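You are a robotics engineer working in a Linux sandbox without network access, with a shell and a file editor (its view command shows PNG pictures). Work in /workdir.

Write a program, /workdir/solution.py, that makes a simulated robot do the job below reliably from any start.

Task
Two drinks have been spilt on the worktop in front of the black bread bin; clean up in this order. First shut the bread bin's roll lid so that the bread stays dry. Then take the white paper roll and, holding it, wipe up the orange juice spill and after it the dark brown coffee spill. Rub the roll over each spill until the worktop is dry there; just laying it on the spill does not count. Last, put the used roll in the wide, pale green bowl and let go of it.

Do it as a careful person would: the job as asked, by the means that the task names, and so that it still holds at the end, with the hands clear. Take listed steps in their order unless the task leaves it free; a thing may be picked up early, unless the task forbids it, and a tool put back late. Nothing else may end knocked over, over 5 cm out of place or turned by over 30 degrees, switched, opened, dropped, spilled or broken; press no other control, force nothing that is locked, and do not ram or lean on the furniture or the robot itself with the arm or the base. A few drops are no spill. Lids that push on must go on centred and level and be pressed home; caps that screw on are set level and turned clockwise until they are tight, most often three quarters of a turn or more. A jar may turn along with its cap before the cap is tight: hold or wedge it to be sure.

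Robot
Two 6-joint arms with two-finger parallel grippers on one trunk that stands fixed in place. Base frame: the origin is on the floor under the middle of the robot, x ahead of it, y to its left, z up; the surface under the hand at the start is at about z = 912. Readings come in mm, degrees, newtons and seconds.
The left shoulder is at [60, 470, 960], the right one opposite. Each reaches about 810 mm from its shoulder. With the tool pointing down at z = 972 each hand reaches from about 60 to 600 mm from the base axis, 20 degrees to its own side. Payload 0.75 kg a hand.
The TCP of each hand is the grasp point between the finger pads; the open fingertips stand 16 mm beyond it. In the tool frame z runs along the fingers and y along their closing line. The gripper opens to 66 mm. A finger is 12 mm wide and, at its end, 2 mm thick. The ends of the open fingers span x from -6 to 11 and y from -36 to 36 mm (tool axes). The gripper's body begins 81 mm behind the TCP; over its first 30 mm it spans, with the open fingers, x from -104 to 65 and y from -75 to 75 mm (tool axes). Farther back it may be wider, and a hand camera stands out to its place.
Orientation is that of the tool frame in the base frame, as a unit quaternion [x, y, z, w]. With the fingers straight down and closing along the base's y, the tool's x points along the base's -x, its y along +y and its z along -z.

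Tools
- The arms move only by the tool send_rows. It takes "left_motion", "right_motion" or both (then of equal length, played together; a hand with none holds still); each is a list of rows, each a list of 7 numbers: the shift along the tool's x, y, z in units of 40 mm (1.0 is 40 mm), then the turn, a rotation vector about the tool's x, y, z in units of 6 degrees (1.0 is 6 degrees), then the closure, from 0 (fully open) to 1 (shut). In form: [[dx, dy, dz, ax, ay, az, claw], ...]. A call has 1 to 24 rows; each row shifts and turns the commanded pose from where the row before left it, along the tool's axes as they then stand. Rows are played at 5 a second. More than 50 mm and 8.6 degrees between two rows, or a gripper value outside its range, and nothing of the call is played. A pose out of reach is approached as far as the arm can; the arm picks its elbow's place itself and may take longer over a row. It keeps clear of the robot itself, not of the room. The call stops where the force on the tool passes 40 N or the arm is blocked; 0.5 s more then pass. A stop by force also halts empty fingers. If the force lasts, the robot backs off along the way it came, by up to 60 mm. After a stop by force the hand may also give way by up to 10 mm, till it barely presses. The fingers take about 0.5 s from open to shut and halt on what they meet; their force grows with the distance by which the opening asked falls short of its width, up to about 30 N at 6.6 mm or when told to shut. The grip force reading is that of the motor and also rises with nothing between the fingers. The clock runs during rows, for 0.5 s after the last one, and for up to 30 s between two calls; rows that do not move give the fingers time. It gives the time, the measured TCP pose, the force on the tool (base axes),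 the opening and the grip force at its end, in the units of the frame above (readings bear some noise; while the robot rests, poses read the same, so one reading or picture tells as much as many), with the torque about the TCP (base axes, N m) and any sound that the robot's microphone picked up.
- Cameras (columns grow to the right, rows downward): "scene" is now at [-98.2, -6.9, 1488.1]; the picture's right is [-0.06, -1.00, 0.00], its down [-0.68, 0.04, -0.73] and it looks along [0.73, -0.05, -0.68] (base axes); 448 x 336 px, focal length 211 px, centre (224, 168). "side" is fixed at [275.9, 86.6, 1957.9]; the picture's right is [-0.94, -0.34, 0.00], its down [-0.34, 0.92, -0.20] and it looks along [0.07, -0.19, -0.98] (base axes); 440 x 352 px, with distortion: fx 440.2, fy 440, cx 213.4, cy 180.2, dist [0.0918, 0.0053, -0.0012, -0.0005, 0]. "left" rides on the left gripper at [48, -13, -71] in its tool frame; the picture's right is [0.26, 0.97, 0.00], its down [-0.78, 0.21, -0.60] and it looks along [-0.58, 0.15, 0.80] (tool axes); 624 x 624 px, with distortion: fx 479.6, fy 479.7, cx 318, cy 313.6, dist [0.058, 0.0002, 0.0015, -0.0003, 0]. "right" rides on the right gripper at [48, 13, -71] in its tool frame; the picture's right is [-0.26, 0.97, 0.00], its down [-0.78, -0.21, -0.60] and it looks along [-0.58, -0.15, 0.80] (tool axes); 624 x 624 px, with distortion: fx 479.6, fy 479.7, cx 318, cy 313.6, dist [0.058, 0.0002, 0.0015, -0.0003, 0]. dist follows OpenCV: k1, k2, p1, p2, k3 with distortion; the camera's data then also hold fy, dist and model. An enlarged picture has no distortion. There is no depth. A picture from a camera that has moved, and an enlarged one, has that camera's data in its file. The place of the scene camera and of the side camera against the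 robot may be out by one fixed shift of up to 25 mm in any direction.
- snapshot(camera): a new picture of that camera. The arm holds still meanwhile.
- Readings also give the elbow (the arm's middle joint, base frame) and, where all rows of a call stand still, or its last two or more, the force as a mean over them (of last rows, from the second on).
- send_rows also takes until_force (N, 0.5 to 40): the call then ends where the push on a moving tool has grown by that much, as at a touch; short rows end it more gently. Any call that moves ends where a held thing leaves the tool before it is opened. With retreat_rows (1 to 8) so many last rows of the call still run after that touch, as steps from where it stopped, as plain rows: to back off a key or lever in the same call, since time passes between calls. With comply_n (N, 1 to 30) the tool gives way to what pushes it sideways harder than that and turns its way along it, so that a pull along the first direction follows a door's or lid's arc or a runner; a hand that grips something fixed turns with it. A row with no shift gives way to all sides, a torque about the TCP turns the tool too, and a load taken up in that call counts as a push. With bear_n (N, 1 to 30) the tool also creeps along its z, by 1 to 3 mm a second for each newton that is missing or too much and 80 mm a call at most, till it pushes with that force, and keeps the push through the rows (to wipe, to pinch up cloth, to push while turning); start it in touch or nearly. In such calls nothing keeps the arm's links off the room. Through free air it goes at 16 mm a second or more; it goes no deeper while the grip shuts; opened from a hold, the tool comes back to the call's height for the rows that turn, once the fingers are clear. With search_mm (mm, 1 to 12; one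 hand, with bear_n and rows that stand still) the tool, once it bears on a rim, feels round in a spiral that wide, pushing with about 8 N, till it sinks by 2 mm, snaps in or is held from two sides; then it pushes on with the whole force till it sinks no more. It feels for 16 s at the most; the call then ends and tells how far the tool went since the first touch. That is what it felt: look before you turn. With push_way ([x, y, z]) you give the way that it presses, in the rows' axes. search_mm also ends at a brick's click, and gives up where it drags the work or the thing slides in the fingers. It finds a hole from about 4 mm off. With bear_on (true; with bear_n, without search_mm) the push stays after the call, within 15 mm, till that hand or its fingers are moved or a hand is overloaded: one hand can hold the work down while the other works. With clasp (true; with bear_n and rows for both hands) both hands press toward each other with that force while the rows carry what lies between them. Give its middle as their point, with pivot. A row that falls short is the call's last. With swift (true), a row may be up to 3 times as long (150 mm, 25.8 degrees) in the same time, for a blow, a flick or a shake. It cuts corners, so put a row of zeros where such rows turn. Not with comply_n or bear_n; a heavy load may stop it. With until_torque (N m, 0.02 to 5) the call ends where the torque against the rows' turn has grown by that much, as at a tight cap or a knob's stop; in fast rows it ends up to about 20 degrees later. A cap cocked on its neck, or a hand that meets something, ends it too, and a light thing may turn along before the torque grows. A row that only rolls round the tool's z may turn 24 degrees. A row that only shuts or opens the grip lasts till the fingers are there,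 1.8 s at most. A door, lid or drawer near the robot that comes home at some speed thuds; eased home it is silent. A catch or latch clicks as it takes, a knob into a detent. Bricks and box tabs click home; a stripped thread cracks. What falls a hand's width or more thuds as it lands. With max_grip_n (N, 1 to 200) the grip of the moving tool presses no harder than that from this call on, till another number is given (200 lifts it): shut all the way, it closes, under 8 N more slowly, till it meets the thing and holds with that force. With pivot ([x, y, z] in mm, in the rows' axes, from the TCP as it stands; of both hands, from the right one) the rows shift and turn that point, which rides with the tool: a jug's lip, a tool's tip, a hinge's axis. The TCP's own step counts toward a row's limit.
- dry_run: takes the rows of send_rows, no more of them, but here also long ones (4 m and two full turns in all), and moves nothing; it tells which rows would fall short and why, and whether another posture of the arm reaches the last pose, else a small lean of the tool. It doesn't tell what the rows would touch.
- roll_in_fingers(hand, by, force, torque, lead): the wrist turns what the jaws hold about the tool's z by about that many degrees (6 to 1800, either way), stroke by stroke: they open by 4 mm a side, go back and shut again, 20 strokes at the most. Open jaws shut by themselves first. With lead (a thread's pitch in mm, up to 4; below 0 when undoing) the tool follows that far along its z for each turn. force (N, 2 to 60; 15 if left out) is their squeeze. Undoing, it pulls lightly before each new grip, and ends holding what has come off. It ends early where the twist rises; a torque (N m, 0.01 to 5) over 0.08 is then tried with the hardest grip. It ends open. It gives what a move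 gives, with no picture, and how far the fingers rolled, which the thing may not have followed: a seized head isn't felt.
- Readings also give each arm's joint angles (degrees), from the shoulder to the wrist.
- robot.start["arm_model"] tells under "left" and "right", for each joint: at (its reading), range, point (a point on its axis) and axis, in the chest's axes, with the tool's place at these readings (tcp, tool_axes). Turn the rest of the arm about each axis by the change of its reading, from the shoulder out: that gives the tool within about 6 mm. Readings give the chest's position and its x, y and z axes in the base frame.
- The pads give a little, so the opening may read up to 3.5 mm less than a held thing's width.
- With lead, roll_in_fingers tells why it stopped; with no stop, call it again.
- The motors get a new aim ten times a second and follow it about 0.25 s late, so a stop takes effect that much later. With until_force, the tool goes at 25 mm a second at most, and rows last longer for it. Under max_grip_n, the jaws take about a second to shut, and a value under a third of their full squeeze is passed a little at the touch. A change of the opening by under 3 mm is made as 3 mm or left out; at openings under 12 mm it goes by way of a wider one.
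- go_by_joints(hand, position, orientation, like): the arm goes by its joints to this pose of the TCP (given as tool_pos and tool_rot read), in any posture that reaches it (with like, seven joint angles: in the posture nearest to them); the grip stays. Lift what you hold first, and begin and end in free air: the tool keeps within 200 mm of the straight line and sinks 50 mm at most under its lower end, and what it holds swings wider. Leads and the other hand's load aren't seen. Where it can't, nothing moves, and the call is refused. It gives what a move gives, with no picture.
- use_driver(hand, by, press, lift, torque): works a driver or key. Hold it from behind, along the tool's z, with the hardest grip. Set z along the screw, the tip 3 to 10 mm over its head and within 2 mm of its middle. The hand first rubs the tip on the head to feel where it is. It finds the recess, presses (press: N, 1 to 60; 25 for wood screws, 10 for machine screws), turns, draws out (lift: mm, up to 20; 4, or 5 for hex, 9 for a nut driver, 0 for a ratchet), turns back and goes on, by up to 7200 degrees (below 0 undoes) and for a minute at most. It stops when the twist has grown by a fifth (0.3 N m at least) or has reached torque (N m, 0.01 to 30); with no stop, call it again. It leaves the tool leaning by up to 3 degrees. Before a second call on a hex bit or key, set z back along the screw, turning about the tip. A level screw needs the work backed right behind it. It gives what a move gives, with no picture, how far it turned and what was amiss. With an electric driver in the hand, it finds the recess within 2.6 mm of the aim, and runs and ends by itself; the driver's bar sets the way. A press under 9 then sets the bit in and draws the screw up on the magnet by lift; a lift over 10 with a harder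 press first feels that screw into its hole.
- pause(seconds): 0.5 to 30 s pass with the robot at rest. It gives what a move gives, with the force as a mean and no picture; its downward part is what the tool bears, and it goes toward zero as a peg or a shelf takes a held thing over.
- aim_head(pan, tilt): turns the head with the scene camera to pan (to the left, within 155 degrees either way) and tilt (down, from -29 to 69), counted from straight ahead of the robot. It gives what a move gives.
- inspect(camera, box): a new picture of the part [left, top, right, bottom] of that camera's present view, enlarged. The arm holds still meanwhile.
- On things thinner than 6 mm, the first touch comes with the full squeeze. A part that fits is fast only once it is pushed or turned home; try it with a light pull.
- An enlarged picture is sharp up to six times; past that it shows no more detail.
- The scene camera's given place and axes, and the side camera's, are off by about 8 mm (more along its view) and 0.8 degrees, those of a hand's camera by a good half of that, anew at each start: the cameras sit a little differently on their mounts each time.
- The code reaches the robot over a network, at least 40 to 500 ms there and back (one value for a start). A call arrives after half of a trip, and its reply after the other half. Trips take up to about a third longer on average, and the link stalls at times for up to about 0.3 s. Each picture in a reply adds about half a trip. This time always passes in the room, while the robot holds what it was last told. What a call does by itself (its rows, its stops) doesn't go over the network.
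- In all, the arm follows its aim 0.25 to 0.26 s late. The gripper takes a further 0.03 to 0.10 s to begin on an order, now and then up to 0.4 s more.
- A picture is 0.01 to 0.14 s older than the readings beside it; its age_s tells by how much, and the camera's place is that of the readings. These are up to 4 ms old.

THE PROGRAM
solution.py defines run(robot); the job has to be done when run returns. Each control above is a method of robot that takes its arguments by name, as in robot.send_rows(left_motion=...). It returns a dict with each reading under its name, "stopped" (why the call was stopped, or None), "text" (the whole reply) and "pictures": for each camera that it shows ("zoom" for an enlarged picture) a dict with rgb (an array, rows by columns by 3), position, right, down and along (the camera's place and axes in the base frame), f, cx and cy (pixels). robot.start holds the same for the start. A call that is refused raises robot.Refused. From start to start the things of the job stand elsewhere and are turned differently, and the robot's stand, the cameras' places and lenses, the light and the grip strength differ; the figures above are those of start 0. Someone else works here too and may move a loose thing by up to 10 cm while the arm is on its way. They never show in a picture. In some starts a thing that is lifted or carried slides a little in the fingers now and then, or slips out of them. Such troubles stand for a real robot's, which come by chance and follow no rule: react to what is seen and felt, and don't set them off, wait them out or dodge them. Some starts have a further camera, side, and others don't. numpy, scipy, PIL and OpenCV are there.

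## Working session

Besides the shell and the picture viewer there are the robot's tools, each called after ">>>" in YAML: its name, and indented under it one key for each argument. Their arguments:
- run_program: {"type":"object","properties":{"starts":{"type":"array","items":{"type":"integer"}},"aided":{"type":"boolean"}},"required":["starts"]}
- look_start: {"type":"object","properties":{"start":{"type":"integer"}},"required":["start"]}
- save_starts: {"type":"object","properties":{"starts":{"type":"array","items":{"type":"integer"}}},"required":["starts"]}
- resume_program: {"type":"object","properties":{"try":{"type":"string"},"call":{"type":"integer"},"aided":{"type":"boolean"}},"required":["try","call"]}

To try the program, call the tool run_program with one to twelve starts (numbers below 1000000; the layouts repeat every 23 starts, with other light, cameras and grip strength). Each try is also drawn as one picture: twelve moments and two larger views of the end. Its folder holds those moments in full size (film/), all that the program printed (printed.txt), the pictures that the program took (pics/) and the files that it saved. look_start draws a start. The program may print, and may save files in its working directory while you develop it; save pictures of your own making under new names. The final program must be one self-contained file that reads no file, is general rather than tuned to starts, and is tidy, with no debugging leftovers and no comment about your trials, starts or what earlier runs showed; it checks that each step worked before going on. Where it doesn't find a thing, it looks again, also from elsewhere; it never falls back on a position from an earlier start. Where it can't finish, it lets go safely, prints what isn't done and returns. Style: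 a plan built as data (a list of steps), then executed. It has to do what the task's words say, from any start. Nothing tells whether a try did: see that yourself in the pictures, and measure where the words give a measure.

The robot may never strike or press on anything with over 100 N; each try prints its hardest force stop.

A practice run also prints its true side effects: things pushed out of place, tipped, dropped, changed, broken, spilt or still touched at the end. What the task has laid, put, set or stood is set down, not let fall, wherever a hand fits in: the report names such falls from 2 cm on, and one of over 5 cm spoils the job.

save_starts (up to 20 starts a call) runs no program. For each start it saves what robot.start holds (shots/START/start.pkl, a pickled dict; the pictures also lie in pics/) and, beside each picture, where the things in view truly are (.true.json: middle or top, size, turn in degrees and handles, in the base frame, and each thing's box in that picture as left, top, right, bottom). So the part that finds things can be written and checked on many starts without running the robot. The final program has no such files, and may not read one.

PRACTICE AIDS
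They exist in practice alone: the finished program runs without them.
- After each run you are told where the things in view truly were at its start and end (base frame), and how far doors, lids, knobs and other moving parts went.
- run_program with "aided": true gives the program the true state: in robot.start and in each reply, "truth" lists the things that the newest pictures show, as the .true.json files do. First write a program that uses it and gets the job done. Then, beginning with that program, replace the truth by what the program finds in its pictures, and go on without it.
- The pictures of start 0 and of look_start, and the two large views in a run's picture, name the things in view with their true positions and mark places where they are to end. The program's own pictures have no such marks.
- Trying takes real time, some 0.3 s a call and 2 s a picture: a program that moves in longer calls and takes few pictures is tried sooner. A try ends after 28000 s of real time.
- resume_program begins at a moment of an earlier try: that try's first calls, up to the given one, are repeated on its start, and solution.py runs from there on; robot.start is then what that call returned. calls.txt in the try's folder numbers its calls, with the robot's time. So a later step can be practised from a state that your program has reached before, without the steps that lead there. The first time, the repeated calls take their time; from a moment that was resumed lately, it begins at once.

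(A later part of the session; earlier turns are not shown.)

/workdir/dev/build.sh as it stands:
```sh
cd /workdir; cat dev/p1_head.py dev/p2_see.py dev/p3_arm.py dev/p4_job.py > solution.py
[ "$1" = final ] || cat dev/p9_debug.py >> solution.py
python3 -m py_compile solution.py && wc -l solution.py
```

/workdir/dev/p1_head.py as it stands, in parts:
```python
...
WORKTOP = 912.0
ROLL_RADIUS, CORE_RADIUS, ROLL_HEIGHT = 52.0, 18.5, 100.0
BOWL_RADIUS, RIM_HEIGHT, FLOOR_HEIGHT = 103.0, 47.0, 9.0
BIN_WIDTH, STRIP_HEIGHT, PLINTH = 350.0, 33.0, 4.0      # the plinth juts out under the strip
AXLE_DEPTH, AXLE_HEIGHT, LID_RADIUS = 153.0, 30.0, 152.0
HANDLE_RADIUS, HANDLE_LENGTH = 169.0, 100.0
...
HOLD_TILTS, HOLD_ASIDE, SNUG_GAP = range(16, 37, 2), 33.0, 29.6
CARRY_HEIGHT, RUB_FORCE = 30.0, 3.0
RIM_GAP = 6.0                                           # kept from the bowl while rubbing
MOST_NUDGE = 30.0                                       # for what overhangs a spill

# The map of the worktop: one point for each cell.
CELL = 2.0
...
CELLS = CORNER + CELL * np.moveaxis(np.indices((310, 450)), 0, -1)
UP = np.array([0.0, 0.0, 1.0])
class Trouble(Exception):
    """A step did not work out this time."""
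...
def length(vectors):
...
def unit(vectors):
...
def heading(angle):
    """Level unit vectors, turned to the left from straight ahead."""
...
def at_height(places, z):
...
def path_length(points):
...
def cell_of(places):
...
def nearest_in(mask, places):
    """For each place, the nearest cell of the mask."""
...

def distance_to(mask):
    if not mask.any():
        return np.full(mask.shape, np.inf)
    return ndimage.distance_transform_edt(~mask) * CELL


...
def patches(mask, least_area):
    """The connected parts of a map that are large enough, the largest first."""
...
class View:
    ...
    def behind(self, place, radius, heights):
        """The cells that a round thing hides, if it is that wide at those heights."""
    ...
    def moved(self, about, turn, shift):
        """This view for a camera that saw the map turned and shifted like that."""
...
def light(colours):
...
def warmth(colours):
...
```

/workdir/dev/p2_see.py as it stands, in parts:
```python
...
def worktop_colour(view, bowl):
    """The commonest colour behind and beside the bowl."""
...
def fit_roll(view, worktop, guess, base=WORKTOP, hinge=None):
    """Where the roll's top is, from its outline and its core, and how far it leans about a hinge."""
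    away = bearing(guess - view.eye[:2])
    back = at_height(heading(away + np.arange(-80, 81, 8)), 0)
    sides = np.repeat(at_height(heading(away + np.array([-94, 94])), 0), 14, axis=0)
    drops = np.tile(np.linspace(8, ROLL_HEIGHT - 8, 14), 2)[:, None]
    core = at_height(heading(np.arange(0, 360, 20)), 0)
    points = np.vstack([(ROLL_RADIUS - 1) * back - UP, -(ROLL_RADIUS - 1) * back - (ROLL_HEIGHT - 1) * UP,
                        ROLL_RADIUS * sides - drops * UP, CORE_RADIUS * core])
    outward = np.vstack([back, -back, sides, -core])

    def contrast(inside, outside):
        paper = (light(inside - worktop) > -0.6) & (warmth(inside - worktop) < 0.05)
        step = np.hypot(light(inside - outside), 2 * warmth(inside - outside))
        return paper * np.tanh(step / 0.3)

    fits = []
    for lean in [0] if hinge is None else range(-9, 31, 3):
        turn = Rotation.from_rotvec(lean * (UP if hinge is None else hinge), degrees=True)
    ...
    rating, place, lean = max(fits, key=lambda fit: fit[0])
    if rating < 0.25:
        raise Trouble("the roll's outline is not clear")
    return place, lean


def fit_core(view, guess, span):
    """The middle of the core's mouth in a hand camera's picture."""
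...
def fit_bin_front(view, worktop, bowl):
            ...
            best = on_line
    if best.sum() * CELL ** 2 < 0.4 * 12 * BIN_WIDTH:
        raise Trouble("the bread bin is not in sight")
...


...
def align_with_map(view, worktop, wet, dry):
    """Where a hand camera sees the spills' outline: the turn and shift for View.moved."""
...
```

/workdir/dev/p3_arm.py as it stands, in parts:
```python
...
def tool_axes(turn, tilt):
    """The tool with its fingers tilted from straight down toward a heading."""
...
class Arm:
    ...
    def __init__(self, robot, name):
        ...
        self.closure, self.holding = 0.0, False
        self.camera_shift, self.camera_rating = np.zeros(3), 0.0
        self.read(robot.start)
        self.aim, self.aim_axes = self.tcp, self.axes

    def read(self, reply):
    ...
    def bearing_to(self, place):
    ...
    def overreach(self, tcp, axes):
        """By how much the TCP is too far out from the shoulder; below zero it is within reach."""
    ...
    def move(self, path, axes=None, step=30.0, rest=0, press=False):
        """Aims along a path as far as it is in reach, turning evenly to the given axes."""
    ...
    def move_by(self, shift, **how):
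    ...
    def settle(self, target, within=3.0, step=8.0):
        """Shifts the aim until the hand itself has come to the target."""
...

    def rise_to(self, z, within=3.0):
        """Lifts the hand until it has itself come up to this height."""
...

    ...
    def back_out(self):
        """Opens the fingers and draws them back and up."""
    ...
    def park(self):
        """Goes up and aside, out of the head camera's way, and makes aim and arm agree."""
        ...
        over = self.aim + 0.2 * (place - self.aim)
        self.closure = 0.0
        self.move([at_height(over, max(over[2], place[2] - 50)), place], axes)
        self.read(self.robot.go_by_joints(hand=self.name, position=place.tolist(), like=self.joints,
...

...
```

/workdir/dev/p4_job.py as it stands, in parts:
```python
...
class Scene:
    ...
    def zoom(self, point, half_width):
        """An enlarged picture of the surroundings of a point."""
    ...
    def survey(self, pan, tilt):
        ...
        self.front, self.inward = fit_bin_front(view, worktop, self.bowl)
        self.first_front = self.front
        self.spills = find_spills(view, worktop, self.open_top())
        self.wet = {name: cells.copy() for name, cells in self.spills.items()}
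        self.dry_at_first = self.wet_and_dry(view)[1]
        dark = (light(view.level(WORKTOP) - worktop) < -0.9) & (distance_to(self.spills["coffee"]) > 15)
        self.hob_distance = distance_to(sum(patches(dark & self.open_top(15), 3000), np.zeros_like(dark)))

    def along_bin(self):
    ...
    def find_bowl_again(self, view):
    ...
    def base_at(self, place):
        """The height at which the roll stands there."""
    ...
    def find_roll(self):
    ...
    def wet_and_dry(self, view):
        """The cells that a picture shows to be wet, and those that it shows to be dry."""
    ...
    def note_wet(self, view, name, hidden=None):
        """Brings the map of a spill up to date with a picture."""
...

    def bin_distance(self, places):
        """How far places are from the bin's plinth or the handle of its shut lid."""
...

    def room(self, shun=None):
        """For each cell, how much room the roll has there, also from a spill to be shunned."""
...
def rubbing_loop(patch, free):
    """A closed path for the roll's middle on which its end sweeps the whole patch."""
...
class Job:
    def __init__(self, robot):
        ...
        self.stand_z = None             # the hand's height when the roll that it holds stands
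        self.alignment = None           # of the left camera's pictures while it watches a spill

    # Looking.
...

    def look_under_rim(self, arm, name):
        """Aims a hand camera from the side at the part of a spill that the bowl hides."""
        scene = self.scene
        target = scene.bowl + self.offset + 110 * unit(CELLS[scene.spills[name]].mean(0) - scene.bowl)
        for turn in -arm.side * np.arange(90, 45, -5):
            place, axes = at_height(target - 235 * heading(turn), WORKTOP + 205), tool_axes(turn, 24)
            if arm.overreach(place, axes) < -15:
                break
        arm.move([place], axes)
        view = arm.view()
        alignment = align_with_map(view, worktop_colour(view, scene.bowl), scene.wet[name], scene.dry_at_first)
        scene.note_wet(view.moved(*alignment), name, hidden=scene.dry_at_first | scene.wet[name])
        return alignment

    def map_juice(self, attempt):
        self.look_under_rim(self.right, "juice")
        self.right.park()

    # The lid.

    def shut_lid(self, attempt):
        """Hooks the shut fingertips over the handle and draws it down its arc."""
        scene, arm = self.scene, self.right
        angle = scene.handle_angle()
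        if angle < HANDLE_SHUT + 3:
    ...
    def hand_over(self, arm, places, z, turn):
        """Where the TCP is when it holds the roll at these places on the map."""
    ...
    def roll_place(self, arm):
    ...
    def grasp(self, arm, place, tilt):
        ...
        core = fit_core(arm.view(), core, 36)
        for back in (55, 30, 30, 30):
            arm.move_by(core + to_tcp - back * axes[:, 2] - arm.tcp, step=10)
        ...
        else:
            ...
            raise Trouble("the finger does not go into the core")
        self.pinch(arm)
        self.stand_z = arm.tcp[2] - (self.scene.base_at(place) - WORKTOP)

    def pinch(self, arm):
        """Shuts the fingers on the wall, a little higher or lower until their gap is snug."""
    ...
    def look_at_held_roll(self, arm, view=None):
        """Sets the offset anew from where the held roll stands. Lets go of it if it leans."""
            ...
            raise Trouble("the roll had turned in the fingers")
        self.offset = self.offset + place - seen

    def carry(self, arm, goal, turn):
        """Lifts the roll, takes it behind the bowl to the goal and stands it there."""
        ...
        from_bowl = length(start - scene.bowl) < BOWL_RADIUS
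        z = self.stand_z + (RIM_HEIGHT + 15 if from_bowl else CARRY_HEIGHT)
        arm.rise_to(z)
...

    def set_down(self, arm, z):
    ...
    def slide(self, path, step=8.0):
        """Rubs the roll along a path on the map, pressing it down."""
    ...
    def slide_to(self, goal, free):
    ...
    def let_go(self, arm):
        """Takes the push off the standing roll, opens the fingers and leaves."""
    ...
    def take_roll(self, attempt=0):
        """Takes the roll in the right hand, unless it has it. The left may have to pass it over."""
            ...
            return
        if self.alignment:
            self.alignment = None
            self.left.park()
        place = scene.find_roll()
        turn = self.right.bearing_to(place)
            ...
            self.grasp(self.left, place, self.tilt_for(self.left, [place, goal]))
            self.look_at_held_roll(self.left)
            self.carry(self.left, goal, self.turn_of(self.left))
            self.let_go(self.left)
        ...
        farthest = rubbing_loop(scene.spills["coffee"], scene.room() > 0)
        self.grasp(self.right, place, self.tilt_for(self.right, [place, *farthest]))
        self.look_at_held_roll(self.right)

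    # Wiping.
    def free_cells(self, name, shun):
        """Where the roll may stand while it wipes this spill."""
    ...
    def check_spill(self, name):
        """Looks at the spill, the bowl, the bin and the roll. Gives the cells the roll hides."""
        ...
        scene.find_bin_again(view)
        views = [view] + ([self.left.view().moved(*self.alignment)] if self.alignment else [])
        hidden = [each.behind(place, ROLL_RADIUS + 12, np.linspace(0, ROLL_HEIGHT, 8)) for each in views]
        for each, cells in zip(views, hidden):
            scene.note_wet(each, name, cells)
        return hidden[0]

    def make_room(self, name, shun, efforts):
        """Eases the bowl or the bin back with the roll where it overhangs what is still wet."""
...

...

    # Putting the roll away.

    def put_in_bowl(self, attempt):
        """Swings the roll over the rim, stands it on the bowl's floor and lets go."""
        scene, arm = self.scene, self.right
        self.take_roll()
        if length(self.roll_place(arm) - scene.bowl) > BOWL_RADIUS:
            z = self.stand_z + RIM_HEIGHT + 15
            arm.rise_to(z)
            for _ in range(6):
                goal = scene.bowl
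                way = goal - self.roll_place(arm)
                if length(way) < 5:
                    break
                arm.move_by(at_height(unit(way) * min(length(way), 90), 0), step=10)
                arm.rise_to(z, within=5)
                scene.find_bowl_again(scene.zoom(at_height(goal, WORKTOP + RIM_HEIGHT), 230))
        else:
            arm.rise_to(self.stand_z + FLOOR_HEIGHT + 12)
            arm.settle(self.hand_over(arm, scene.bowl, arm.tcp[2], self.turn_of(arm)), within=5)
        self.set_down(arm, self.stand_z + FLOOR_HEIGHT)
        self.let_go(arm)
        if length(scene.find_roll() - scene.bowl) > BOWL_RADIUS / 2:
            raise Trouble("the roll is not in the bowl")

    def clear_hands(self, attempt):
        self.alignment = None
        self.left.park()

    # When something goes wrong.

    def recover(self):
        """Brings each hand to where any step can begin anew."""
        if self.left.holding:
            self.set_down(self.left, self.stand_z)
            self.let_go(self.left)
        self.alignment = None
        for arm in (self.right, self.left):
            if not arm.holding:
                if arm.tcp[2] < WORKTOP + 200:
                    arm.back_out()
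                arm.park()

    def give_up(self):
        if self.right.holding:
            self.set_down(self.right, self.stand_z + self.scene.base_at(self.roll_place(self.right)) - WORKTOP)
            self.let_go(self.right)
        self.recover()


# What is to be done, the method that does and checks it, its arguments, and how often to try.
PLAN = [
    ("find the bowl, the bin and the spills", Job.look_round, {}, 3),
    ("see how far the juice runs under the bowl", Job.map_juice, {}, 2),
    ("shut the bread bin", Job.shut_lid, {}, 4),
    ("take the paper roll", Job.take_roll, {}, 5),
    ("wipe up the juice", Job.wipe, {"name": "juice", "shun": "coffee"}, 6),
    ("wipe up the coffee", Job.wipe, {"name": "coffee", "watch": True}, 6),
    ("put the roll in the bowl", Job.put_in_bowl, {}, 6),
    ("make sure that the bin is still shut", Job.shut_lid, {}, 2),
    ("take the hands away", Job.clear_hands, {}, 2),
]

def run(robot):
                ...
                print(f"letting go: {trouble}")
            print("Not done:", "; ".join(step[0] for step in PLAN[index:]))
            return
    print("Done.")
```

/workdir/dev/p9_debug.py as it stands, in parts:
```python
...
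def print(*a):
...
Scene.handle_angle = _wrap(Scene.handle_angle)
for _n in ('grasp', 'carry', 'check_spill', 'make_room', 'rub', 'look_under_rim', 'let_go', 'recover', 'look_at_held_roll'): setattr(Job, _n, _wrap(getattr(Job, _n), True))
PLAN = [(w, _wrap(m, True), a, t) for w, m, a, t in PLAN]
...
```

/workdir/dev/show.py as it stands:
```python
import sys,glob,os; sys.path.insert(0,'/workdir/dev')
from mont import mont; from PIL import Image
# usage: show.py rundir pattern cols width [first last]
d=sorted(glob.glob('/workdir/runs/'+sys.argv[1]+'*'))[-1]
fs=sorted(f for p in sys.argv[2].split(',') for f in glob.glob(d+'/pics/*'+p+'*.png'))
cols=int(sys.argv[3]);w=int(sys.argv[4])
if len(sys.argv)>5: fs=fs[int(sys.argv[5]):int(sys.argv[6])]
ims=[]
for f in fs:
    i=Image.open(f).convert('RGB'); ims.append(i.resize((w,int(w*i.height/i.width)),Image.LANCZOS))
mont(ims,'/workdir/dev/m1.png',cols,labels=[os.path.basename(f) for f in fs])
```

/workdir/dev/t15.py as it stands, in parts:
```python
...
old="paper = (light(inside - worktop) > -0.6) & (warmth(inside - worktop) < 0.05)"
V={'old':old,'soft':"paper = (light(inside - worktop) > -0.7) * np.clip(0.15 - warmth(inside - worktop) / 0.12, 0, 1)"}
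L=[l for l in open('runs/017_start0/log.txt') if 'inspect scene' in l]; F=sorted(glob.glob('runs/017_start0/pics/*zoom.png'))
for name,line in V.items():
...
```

View /workdir/dev/m1.png

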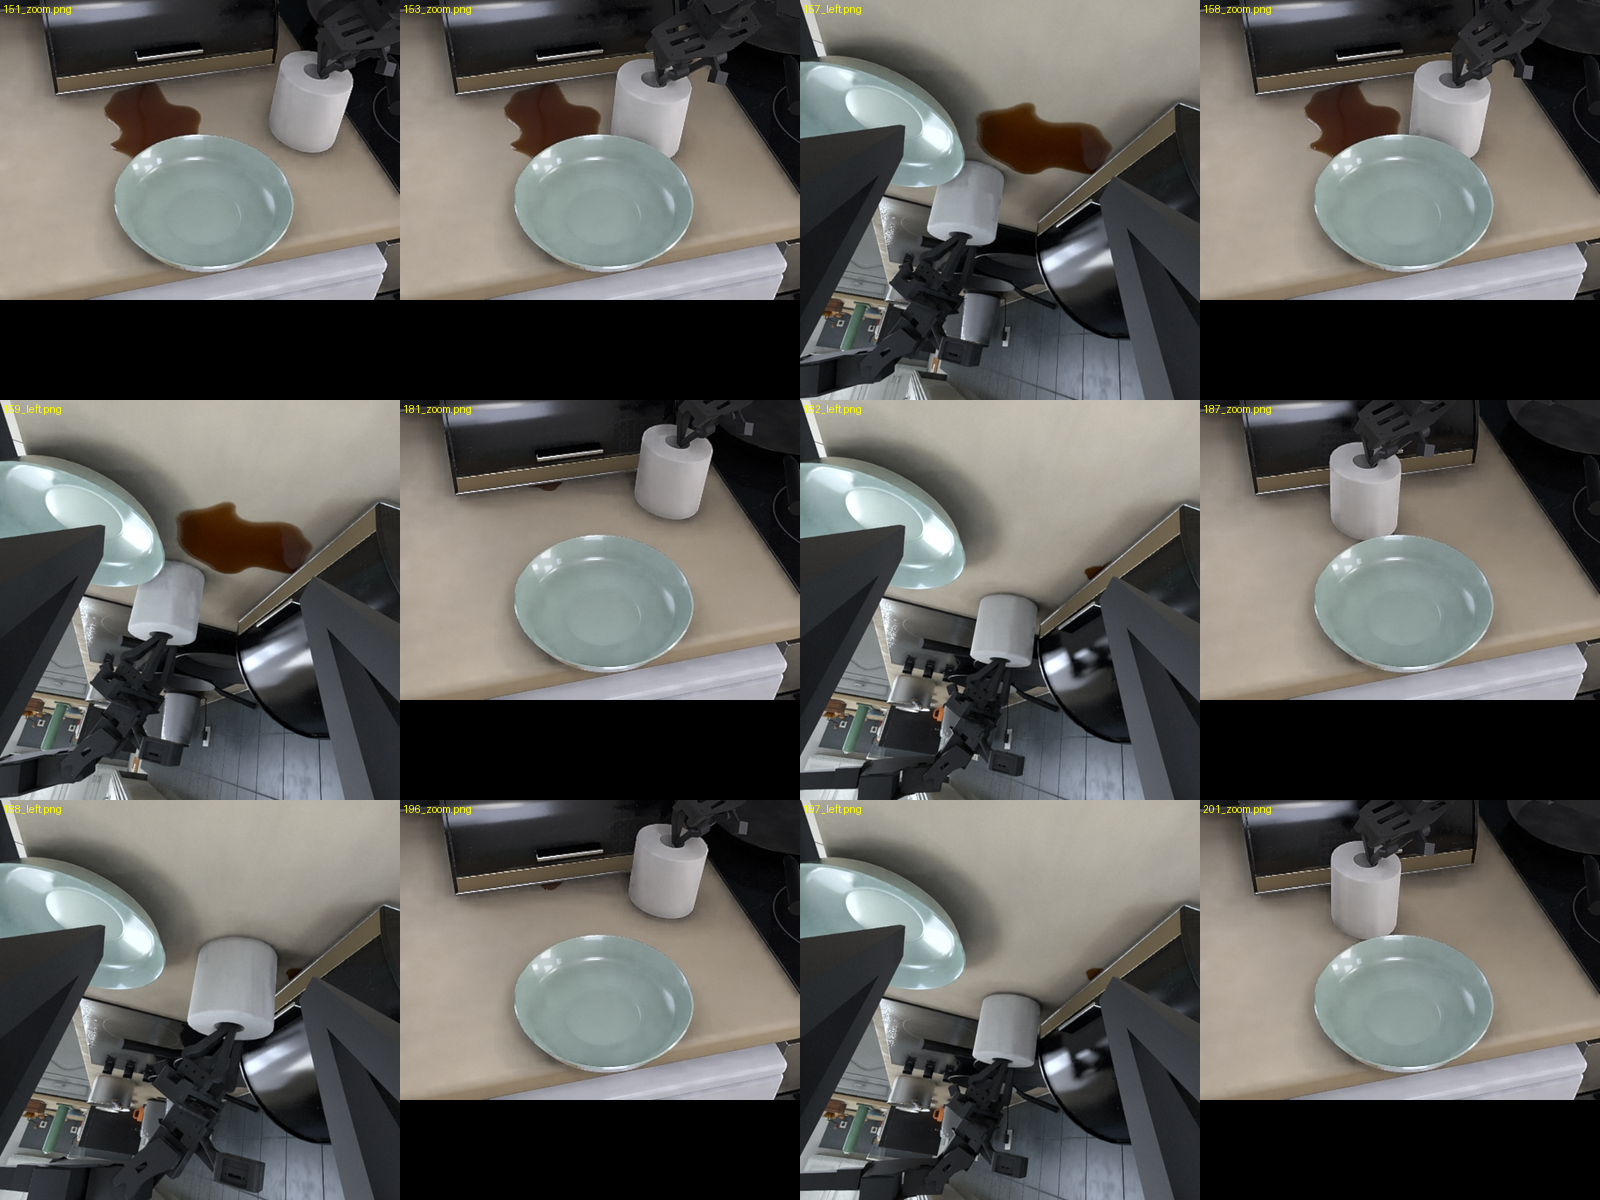

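```bash
cd /workdir && cp -r dev dev_bak_017 2>/dev/null; python3 - <<'EOF'
import re
def sub(path, old, new, n=1):
    s=open(path).read(); assert s.count(old)==n, (path, old[:60], s.count(old)); open(path,'w').write(s.replace(old,new))
h,se,a,j='dev/p1_head.py','dev/p2_see.py','dev/p3_arm.py','dev/p4_job.py'
sub(h,'''MOST_NUDGE = 30.0                                       # for what overhangs a spill
''','''MOST_NUDGE, NUDGE_SLACK = 30.0, 9.0                     # of the bowl, if it overhangs a spill
BIN_PUSHES = (6.0, 10.0, 13.0, 15.0)                    # toward the bin, round by round
RUB_ROUNDS, DROPS = 7, 200.0                            # less than this area is a few drops
''')
sub(h,'''def distance_to(mask):''','''def area(mask):
    return mask.sum() * CELL ** 2


def distance_to(mask):''')
sub(se,'''        paper = (light(inside - worktop) > -0.6) & (warmth(inside - worktop) < 0.05)
''','''        paper = (light(inside - worktop) > -0.7) * np.clip(0.15 - warmth(inside - worktop) / 0.12, 0, 1)
''')
sub(se,'''    if rating < 0.25:
        raise Trouble("the roll's outline''','''    if rating < 0.22:
        raise Trouble("the roll's outline''')
sub(se,'''    if best.sum() * CELL ** 2 < 0.4''','''    if area(best) < 0.4''')
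sub(a,'''        self.camera_shift, self.camera_rating = np.zeros(3), 0.0
''','''        self.camera_shift, self.camera_rating = np.zeros(3), 0.0
        self.watching, self.alignment = False, None     # a spill, and how its view fits the map
''')
sub(a,'''    def rise_to(self''','''    def come_to(self, target):
        """Nears a target downward and outward: on its way up or in, the hand sags far more."""
        outward, way = unit(at_height(target - self.shoulder, 0)), target - self.tcp
        if way @ outward < -4 or way[2] > 4:
            self.move([self.aim + (max(way[2], 0) + 25) * UP, self.aim + way + 25 * UP - 20 * outward], step=12)
        self.settle(target, within=5, step=10)

    def rise_to(self''')
sub(a,'''        self.closure = 0.0
        self.move([at_height(over''','''        self.closure, self.watching = 0.0, False
        self.move([at_height(over''')

s=open(j).read()
def between(s,a,b,new):
    i=s.index(a); k=s.index(b,i); return s[:i]+new+s[k:]
s=s.replace('''        self.first_front = self.front
''','')
s=s.replace('''        self.dry_at_first = self.wet_and_dry(view)[1]
''','''        self.dry_at_first = self.wet_and_dry(view)[1]
        self.behind_bowl = view.behind(self.bowl, BOWL_RADIUS + 4, [RIM_HEIGHT])
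''')
s=s.replace('''    def bin_distance(self''','''    def assume_wet(self, name):
        """Takes a spill to go on behind the bowl, up to its rim."""
        self.wet[name] |= (self.behind_bowl & (distance_to(self.wet[name]) < 55)
                           & (length(CELLS - self.first_bowl) > BOWL_RADIUS))

    def bin_distance(self''')
s=s.replace('''        self.alignment = None           # of the left camera's pictures while it watches a spill
''','''        self.offsets = []               # as measured since the roll was last taken
        self.rounds = {"juice": 0, "coffee": 0}
        self.pushes = list(BIN_PUSHES)
''')
s=between(s,'    def look_under_rim','    # The lid.','''    def look_under_rim(self, arm, name):
        """Aims a hand camera from the side at the part of a spill that the bowl hides."""
        scene = self.scene
        target = scene.bowl + self.offset + 110 * unit(CELLS[scene.spills[name]].mean(0) - scene.bowl)
        for turn in -arm.side * np.arange(90, 45, -5):
            place, axes = at_height(target - 235 * heading(turn), WORKTOP + 205), tool_axes(turn, 24)
            if arm.overreach(place, axes) < -15:
                break
        arm.move([place], axes)
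        if not arm.alignment:
            view = arm.view()
            try:
                arm.alignment = align_with_map(view, worktop_colour(view, scene.bowl), scene.wet[name],
                                               scene.dry_at_first)
                scene.note_wet(view.moved(*arm.alignment), name, hidden=scene.dry_at_first | scene.wet[name])
            except Trouble:
                scene.assume_wet(name)
        arm.watching = True

    def map_juice(self, attempt):
        self.look_under_rim(self.right, "juice")
        self.right.park()

''')
s=between(s,'''        for back in (55, 30, 30, 30):''','        self.pinch(arm)','''        back = 55
        for _ in range(7):
            arm.come_to(core + to_tcp - back * axes[:, 2])
            before, core = core, fit_core(arm.view(), core, 30)
            if back < 40 and length(core - before) < 5:
                break
            back = 30 if length(core - before) < 15 else 70
        else:
            raise Trouble("the roll's core is not clear")
        goal = core + to_tcp
        aside = goal - arm.tcp - ((goal - arm.tcp) @ axes[:, 2]) * axes[:, 2]
        arm.move([arm.aim + aside, arm.aim + goal - arm.tcp], step=4)
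        for _ in range(3):
            if length(goal - arm.tcp) > 3.5 and length(goal - arm.aim) < 30:
                arm.move_by(goal - arm.tcp, step=4)
        if length(goal - arm.tcp) > 8:
            raise Trouble("the finger does not go into the core")
''')
s=s.replace('''        self.stand_z = arm.tcp[2] - (self.scene.base_at(place) - WORKTOP)
''','''        self.stand_z, self.offsets = arm.tcp[2] - (self.scene.base_at(place) - WORKTOP), []
        self.look_at_held_roll(arm)
''')
s=s.replace('''        self.offset = self.offset + place - seen
''','''        self.offsets.append(self.offset + place - seen)
        self.offset = np.median(self.offsets[-3:], axis=0)
''')
s=s.replace('''        if self.alignment:
            self.alignment = None
            self.left.park()
''','''        if self.left.watching:
            self.left.park()
''')
s=s.replace('''            self.look_at_held_roll(self.left)
''','').replace('''[place, *farthest]))
        self.look_at_held_roll(self.right)
''','''[place, *farthest]))
''')
s=s.replace('''        views = [view] + ([self.left.view().moved(*self.alignment)] if self.alignment else [])
''','''        views = [view]
        if self.left.watching and self.left.alignment:
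            views.append(self.left.view().moved(*self.left.alignment))
''')
s=between(s,'    def make_room','    # Putting the roll away.','''    def ease_bowl(self, name, shun):
        """Eases the bowl aside with the roll, a little, where its rim overhangs what is wet."""
        scene = self.scene
        cells = CELLS[scene.wet[name]]
        under_rim = BOWL_RADIUS + RIM_GAP - length(cells - scene.bowl)
        way = unit(scene.bowl - cells[under_rim.argmax()])
        nudges = np.arange(1, under_rim.max() + 4)
        nudges = nudges[length(scene.bowl + nudges[:, None] * way - scene.first_bowl) < MOST_NUDGE]
        if len(nudges):
            touch, free = scene.bowl - (BOWL_RADIUS + ROLL_RADIUS) * way, self.free_cells(name, shun)
            start = nearest_in(free, touch - 25 * way)
            self.slide_to(start, free)
            self.slide([touch + (nudges[-1] + NUDGE_SLACK) * way], step=3)
            self.slide([start])
            self.check_spill(name)

    def rub(self, name, shun, wet, laps):
        """Rubs round and round over every patch of these cells."""
        free = self.free_cells(name, shun)
        for cluster in patches(distance_to(wet) < 20, 0):
            loop = rubbing_loop(cluster & wet, free)
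            self.slide_to(loop[0], free)
            rounds = int(np.clip(100 * laps / max(path_length(loop), 1), laps, 3 * laps))
            self.slide(np.tile(loop, (rounds, 1)))
            passed = np.zeros_like(free)
            passed[cell_of(loop)] = True
            self.scene.wet[name] &= ~(cluster & wet) | (distance_to(passed) > ROLL_RADIUS + 2)

    def rub_along_bin(self, name, shun, wet, push):
        """Strokes from left to right over these cells, with the roll brushing the bin."""
        scene, free = self.scene, self.free_cells(name, shun)
        along, inward = scene.along_bin(), scene.inward
        wet_asides = (CELLS[wet] - scene.front) @ along
        asides = np.arange(wet_asides.max() + 50, wet_asides.min() - 45, -5)
        jut = HANDLE_RADIUS - AXLE_DEPTH
        at_handle = abs(asides) < HANDLE_LENGTH / 2 + 35
        touch = -ROLL_RADIUS - np.where(at_handle.any(), jut, PLINTH)
        depths = touch + np.interp(asides - asides[-1], np.array([0, 25, np.ptp(asides) - 40, np.ptp(asides)]),
                                   [-10, push, push, -10])
        stroke = scene.front + asides[:, None] * along + depths[:, None] * inward
        back = scene.front + asides[[-1, 0], None] * along + (touch - 14) * inward
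        self.slide_to(nearest_in(free, stroke[0]), free)
        self.slide(np.tile(np.vstack([stroke, back]), (4, 1)))

    def wipe(self, attempt, name, shun=None, watch=False):
        """Rubs a spill, looks, and rubs what is left, until the worktop is dry there."""
        scene, arm = self.scene, self.right
        self.take_roll()
        middle = CELLS[scene.spills[name]].mean(0)
        turn, free = arm.bearing_to(middle), self.free_cells(name, shun)
        if arm.tcp[2] > self.stand_z + 12 or distance_to(free)[cell_of(self.roll_place(arm))] > 25:
            self.carry(arm, nearest_in(free & (scene.room(shun) > 12), middle), turn)
        place = nearest_in(free, self.roll_place(arm))
        arm.move([self.hand_over(arm, place, arm.aim[2], turn)], tool_axes(turn, self.tilt), step=4, press=True)
        if watch and not self.left.watching:
            self.look_under_rim(self.left, name)
        self.check_spill(name)
        while area(scene.wet[name]) >= 16 and self.rounds[name] < RUB_ROUNDS:
            count = self.rounds[name]
            shun = shun if count < 3 else None
            if count:
                self.ease_bowl(name, shun)
            at_bin = scene.wet[name] & (scene.bin_distance(CELLS) < 8) & (count > 0)
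            self.rub(name, shun, scene.wet[name] & ~at_bin, 4 if count else 6)
            self.rounds[name] += 1
            if at_bin.any() and self.pushes:
                self.rub_along_bin(name, shun, at_bin, self.pushes.pop(0))
            for aside in (-190, 130):
                free = self.free_cells(name, shun)
                self.slide_to(nearest_in(free & (scene.room(shun) > 4), middle + [0, aside]), free)
                if not (self.check_spill(name) & scene.spills[name]).any():
                    break
        if area(scene.wet[name]) > DROPS:
            self.undone.append(f"wipe up the last {area(scene.wet[name]):.0f} mm2 of the {name}")

''')
s=s.replace('''        self.pushes = list(BIN_PUSHES)
''','''        self.pushes = list(BIN_PUSHES)
        self.undone = []
''')
s=between(s,'    def put_in_bowl','    # When something goes wrong.','''    def put_in_bowl(self, attempt):
        """Lifts the roll over the rim, stands it on the bowl's floor and lets go."""
        scene, arm = self.scene, self.right
        if self.left.watching:
            self.left.park()
        self.take_roll()
        inside = length(self.roll_place(arm) - scene.bowl) < BOWL_RADIUS / 3
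        z = self.stand_z + (FLOOR_HEIGHT if inside else RIM_HEIGHT) + RIM_CLEARANCE
        arm.rise_to(z)
        for _ in range(8):
            scene.find_bowl_again(scene.zoom(at_height(scene.bowl, WORKTOP + RIM_HEIGHT), 230))
            way = scene.bowl - self.roll_place(arm)
            if length(way) < 7:
                break
            arm.move_by(at_height(unit(way) * min(length(way), 60), 0), step=8)
            arm.rise_to(z, within=4)
        else:
            raise Trouble("the roll does not come over the bowl")
        self.set_down(arm, self.stand_z + FLOOR_HEIGHT)
        scene.find_bowl_again(scene.zoom(at_height(scene.bowl, WORKTOP + RIM_HEIGHT), 230))
        if length(scene.bowl - self.roll_place(arm)) > BOWL_RADIUS / 3:
            raise Trouble("the roll has come down beside the bowl's floor")
        self.let_go(arm)
        if length(scene.find_roll() - scene.bowl) > BOWL_RADIUS / 2:
            raise Trouble("the roll is not in the bowl")

''')
s=between(s,'    def recover','    def give_up','''    def recover(self):
        """Brings each hand to where any step can begin anew."""
        if self.left.holding:
            self.set_down(self.left, self.stand_z)
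            self.let_go(self.left)
        for arm in (self.right, self.left):
            if not (arm.holding or arm.watching):
                if arm.tcp[2] < WORKTOP + 200:
                    arm.back_out()
                arm.park()

''')
s=s.replace('''            self.let_go(self.right)
        self.recover()
''','''            self.let_go(self.right)
        self.left.watching = False
        self.recover()
''')
s=s.replace('''    ("take the hands away", Job.clear_hands, {}, 2),
''','').replace('"coffee"}, 6)','"coffee"}, 8)').replace('True}, 6)','True}, 8)')
s=s.replace('''            print("Not done:", "; ".join(step[0] for step in PLAN[index:]))
            return
    print("Done.")''','''            job.undone += [step[0] for step in PLAN[index:]]
            break
    print("Not done: " + "; ".join(job.undone) if job.undone else "Done.")''')
open(j,'w').write(s)
sub(h,'''CARRY_HEIGHT, RUB_FORCE = 30.0, 3.0''','''CARRY_HEIGHT, RIM_CLEARANCE, RUB_FORCE = 30.0, 15.0, 3.0''')
sub(j,'RIM_HEIGHT + 15 if from_bowl','RIM_HEIGHT + RIM_CLEARANCE if from_bowl')
sub('dev/p9_debug.py',"'make_room', 'rub',","'ease_bowl', 'rub', 'rub_along_bin', 'set_down',")
EOF
bash dev/build.sh; grep -n "alignment" dev/p4_job.py
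```

```text
1157 solution.py
188:        if not arm.alignment:
191:                arm.alignment = align_with_map(view, worktop_colour(view, scene.bowl), scene.wet[name],
193:                scene.note_wet(view.moved(*arm.alignment), name, hidden=scene.dry_at_first | scene.wet[name])
402:        if self.left.watching and self.left.alignment:
403:            views.append(self.left.view().moved(*self.left.alignment))
```

>>> run_program:
  starts: [0]
  aided: true

```text
start 0: the program ran to its end; ended at 520 s after 208 calls; force stops 2, the hardest at 40 N; side effects: none; picture: runs/018_start0/film.png
truly, at the start (base frame, mm): bread bin roll middle [772.0, -175.0, 1076.0], turned to 48.0 degrees (shut 0.0, open 68.0); toilet roll middle [354.0, 58.0, 962.0], turned -164.0 degrees; pasta bowl4 top [340.0, -170.0, 919.0], turned 0.0 degrees; checked tea towel middle [368.0, 390.0, 982.0], its own corners [[377.0, 264.0, 931.0], [393.0, 476.0, 920.0], [349.0, 515.0, 969.0], [361.0, 284.0, 941.0]], 25% lying open; pasta bowl middle [340.0, -170.0, 935.0], turned 0.0 degrees; food tub middle [485.0, 463.0, 978.0], turned 0.0 degrees; food tub middle [485.0, 465.0, 961.0], turned 0.0 degrees; glass middle [538.0, 303.0, 978.0], turned 0.0 degrees; dish rack middle [577.0, 395.0, 976.0], turned 0.0 degrees; mixing bowl middle [650.0, 467.0, 983.0], turned 0.0 degrees; dish brush middle [677.0, 645.0, 1030.0], turned 1.0 degrees; bowl middle [650.0, 322.0, 964.0], turned 0.0 degrees
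truly, at the end (base frame, mm): bread bin roll middle [670.0, -175.0, 1037.0], turned to -0.0 degrees (shut 0.0, open 68.0); toilet roll middle [325.0, -152.0, 969.0], turned 168.0 degrees; pasta bowl4 top [327.0, -157.0, 919.0], turned 2.0 degrees; checked tea towel middle [368.0, 390.0, 982.0], its own corners [[377.0, 264.0, 931.0], [393.0, 476.0, 920.0], [349.0, 515.0, 969.0], [361.0, 284.0, 941.0]], 25% lying open; food tub middle [485.0, 463.0, 978.0], turned 0.0 degrees; food tub middle [485.0, 465.0, 961.0], turned 0.0 degrees; glass middle [538.0, 303.0, 978.0], turned 0.0 degrees; dish rack middle [577.0, 395.0, 976.0], turned 0.0 degrees; pasta bowl middle [327.0, -157.0, 935.0], turned 2.0 degrees; mixing bowl middle [650.0, 467.0, 983.0], turned 0.0 degrees; oven function knob middle [268.0, -550.0, 788.0], turned to 0.0 degrees (shut 0.0, open 270.0); large frying pan middle [592.0, -530.0, 954.0], turned 154.0 degrees; bowl middle [650.0, 322.0, 964.0], turned 0.0 degrees
truly, parts that move: bread bin roll turns from 0 (shut) to 68 (open) degrees: 48 at the start, -0 to 48.7 on the way, -0 at the end; oven function knob turns from 0 (shut) to 270 (open) degrees: 0 at the start, 0 to 0 on the way, 0 at the end; washing machine start button slides from 0 (shut) to 2 (open) mm: -0 at the start, -0 to -0 on the way, -0 at the end; oven temperature knob turns from 0 (shut) to 260 (open) degrees: 0 at the start, 0 to 0 on the way, 0 at the end; washing machine power button slides from 0 (shut) to 2 (open) mm: -0 at the start, -0 to -0 on the way, -0 at the end; left wall socket switch turns from -7 (shut) to 7 (open) degrees: 7 at the start, 7 to 7 on the way, 7 at the end; right wall socket switch turns from -7 (shut) to 7 (open) degrees: 7 at the start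, 7 to 7 on the way, 7 at the end; washing machine soap drawer slides from 0 (shut) to 200 (open) mm: 0 at the start, 0 to 0 on the way, 0 at the end
wipe up the juice: stopped: stopped in row 6 (right hand): the force on the tool passed its limit at 40 N (the readings are from after the stop); the commanded pose is now the measured one
wipe up the juice: stopped: stopped in row 4 (right hand): the force on the tool passed its limit at 40 N (the readings are from after the stop); the commanded pose is now the measured one
Done.
```

```bash
cd /workdir && python3 dev/lg.py 018 0 400 s | cut -c1-150 | grep -v "fit_roll\|^> set_down\|^< set_down" | tail -95; python3 dev/show.py 018 zoom,right 4 400 -12 999
```

```text
> wipe 2 
> carry right [472 -302] 23 
< carry off [-16 17] z 1013 bowl [349 -178] front [618 -184] -0 {j15504 c12436} 
 65 t[459 -280 965]4,156 p[340 -170 935]0,0
< check_spill [8820] off [-9 11] z 1012 bowl [348 -178] front [618 -184] -0 {j15300 c12436} 
> rub juice coffee [3825] 6 
< rub off [-9 11] z 1012 bowl [348 -178] front [618 -184] -0 {j568 c12436} 
 81 t[466 -337 963]2,154 p[340 -170 935]0,0
< check_spill [9105] off [-12 16] z 1010 bowl [348 -178] front [618 -184] -0 {j568 c12436} 
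 83 t[479 -256 962]1,155 p[340 -170 935]0,0
< check_spill [8905] off [-9 16] z 1011 bowl [348 -178] front [618 -184] -0 {j568 c12436} 
> ease_bowl juice coffee 
 87 t[437 -299 964]3,155 p[329 -156 935]0,1
< check_spill [8795] off [-12 16] z 1010 bowl [338 -164] front [618 -184] -0 {j568 c12436} 
< ease_bowl off [-12 16] z 1010 bowl [338 -164] front [618 -184] -0 {j568 c12436} 
> rub juice coffee [142] 4 
< rub off [-12 16] z 1010 bowl [338 -164] front [618 -184] -0 {j0 c12436} 
 94 t[462 -331 963]2,155 p[329 -156 935]0,1
< check_spill [9057] off [-13 16] z 1010 bowl [338 -164] front [618 -184] -0 {j0 c12436} 
 96 t[464 -247 963]2,155 p[329 -156 935]0,1
< check_spill [8808] off [-13 16] z 1010 bowl [338 -164] front [618 -184] -0 {j0 c12436} 
< wipe off [-13 16] z 1010 bowl [338 -164] front [618 -184] -0 {j0 c12436} 
> wipe 0 
> look_under_rim left coffee 
 99 t[462 -241 963]2,166 p[329 -156 935]0,1
< align_with_map [548 -130 912] -2 [-12 24 -23] 
 100 t[462 -242 963]2,166 p[329 -156 935]0,1
< check_spill [8730] off [-10 9] z 1009 bowl [338 -164] front [618 -184] -0 {j0 c15836} 
> rub coffee [3959] 6 
< rub off [-10 9] z 1009 bowl [338 -164] front [618 -184] -0 {j0 c392} 
 118 t[537 -309 963]2,167 p[329 -156 935]0,1
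 119 t[537 -310 963]2,167 p[329 -156 935]0,1
< check_spill [9447] off [-10 9] z 1009 bowl [338 -164] front [618 -184] -0 {j0 c236} 
> ease_bowl coffee 
< ease_bowl off [-10 9] z 1009 bowl [338 -164] front [618 -184] -0 {j0 c236} 
> rub coffee [0] 4 
< rub off [-10 9] z 1009 bowl [338 -164] front [618 -184] -0 {j0 c236} 
> rub_along_bin coffee [59] 6 
< rub_along_bin off [-10 9] z 1009 bowl [338 -164] front [618 -184] -0 {j0 c236} 
 130 t[536 -309 965]4,167 p[329 -156 935]0,1
< check_spill [9478] off [-13 16] z 1009 bowl [338 -164] front [618 -184] -0 {j0 c200} 
> ease_bowl coffee 
< ease_bowl off [-13 16] z 1009 bowl [338 -164] front [618 -184] -0 {j0 c200} 
> rub coffee [0] 4 
< rub off [-13 16] z 1009 bowl [338 -164] front [618 -184] -0 {j0 c200} 
> rub_along_bin coffee [50] 10 
< rub_along_bin off [-13 16] z 1009 bowl [338 -164] front [618 -184] -0 {j0 c200} 
 142 t[533 -303 965]4,167 p[329 -156 935]0,1
< check_spill [9437] off [-13 16] z 1009 bowl [338 -164] front [618 -184] -0 {j0 c196} 
> ease_bowl coffee 
< ease_bowl off [-13 16] z 1009 bowl [338 -164] front [618 -184] -0 {j0 c196} 
> rub coffee [0] 4 
< rub off [-13 16] z 1009 bowl [338 -164] front [618 -184] -0 {j0 c196} 
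> rub_along_bin coffee [49] 13 
< rub_along_bin off [-13 16] z 1009 bowl [338 -164] front [618 -184] -0 {j0 c196} 
 154 t[532 -303 965]4,166 p[329 -156 935]0,1
< check_spill [9424] off [-11 16] z 1010 bowl [338 -164] front [618 -184] -0 {j0 c200} 
> ease_bowl coffee 
< ease_bowl off [-11 16] z 1010 bowl [338 -164] front [618 -184] -0 {j0 c200} 
> rub coffee [0] 4 
< rub off [-11 16] z 1010 bowl [338 -164] front [618 -184] -0 {j0 c200} 
> rub_along_bin coffee [50] 15 
< rub_along_bin off [-11 16] z 1010 bowl [338 -164] front [618 -184] -0 {j0 c200} 
 166 t[532 -307 965]4,167 p[329 -156 935]0,1
< check_spill [9439] off [-11 16] z 1009 bowl [338 -164] front [618 -184] -0 {j0 c192} 
> ease_bowl coffee 
< ease_bowl off [-11 16] z 1009 bowl [338 -164] front [618 -184] -0 {j0 c192} 
> rub coffee [0] 4 
< rub off [-11 16] z 1009 bowl [338 -164] front [618 -184] -0 {j0 c192} 
 169 t[532 -308 965]4,167 p[329 -156 935]0,1
 170 t[531 -308 965]4,167 p[329 -156 935]0,1
< check_spill [9439] off [-11 16] z 1009 bowl [338 -164] front [618 -184] -0 {j0 c192} 
> ease_bowl coffee 
< ease_bowl off [-11 16] z 1009 bowl [338 -164] front [618 -184] -0 {j0 c192} 
> rub coffee [0] 4 
< rub off [-11 16] z 1009 bowl [338 -164] front [618 -184] -0 {j0 c192} 
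 173 t[531 -309 965]4,167 p[329 -156 935]0,1
< check_spill [9436] off [-11 16] z 1010 bowl [338 -164] front [618 -184] -0 {j0 c192} 
< wipe off [-11 16] z 1010 bowl [338 -164] front [618 -184] -0 {j0 c192} 
> put_in_bowl 0 
 178 t[527 -312 1028]3,168 p[329 -156 935]0,1
 180 t[483 -276 1029]3,168 p[329 -156 935]0,1
 182 t[436 -237 1031]3,168 p[329 -156 935]0,1
 184 t[386 -198 1033]3,168 p[329 -156 935]0,1
 186 t[339 -159 1032]3,168 p[329 -156 935]0,1
 188 t[320 -146 1032]3,168 p[329 -156 935]0,1
 191 t[321 -147 971]4,167 p[329 -156 935]0,1
> let_go right 
< let_go off [-11 16] z 1010 bowl [338 -164] front [618 -184] -0 {j0 c192} 
 201 t[325 -152 969]0,168 p[327 -157 935]0,2
< put_in_bowl off [-11 16] z 1010 bowl [335 -165] front [618 -184] -0 {j0 c192} 
> shut_lid 0 
< handle_angle 9 
< shut_lid off [-11 16] z 1010 bowl [335 -165] front [618 -184] -0 {j0 c192} 
!!!! Done 
```

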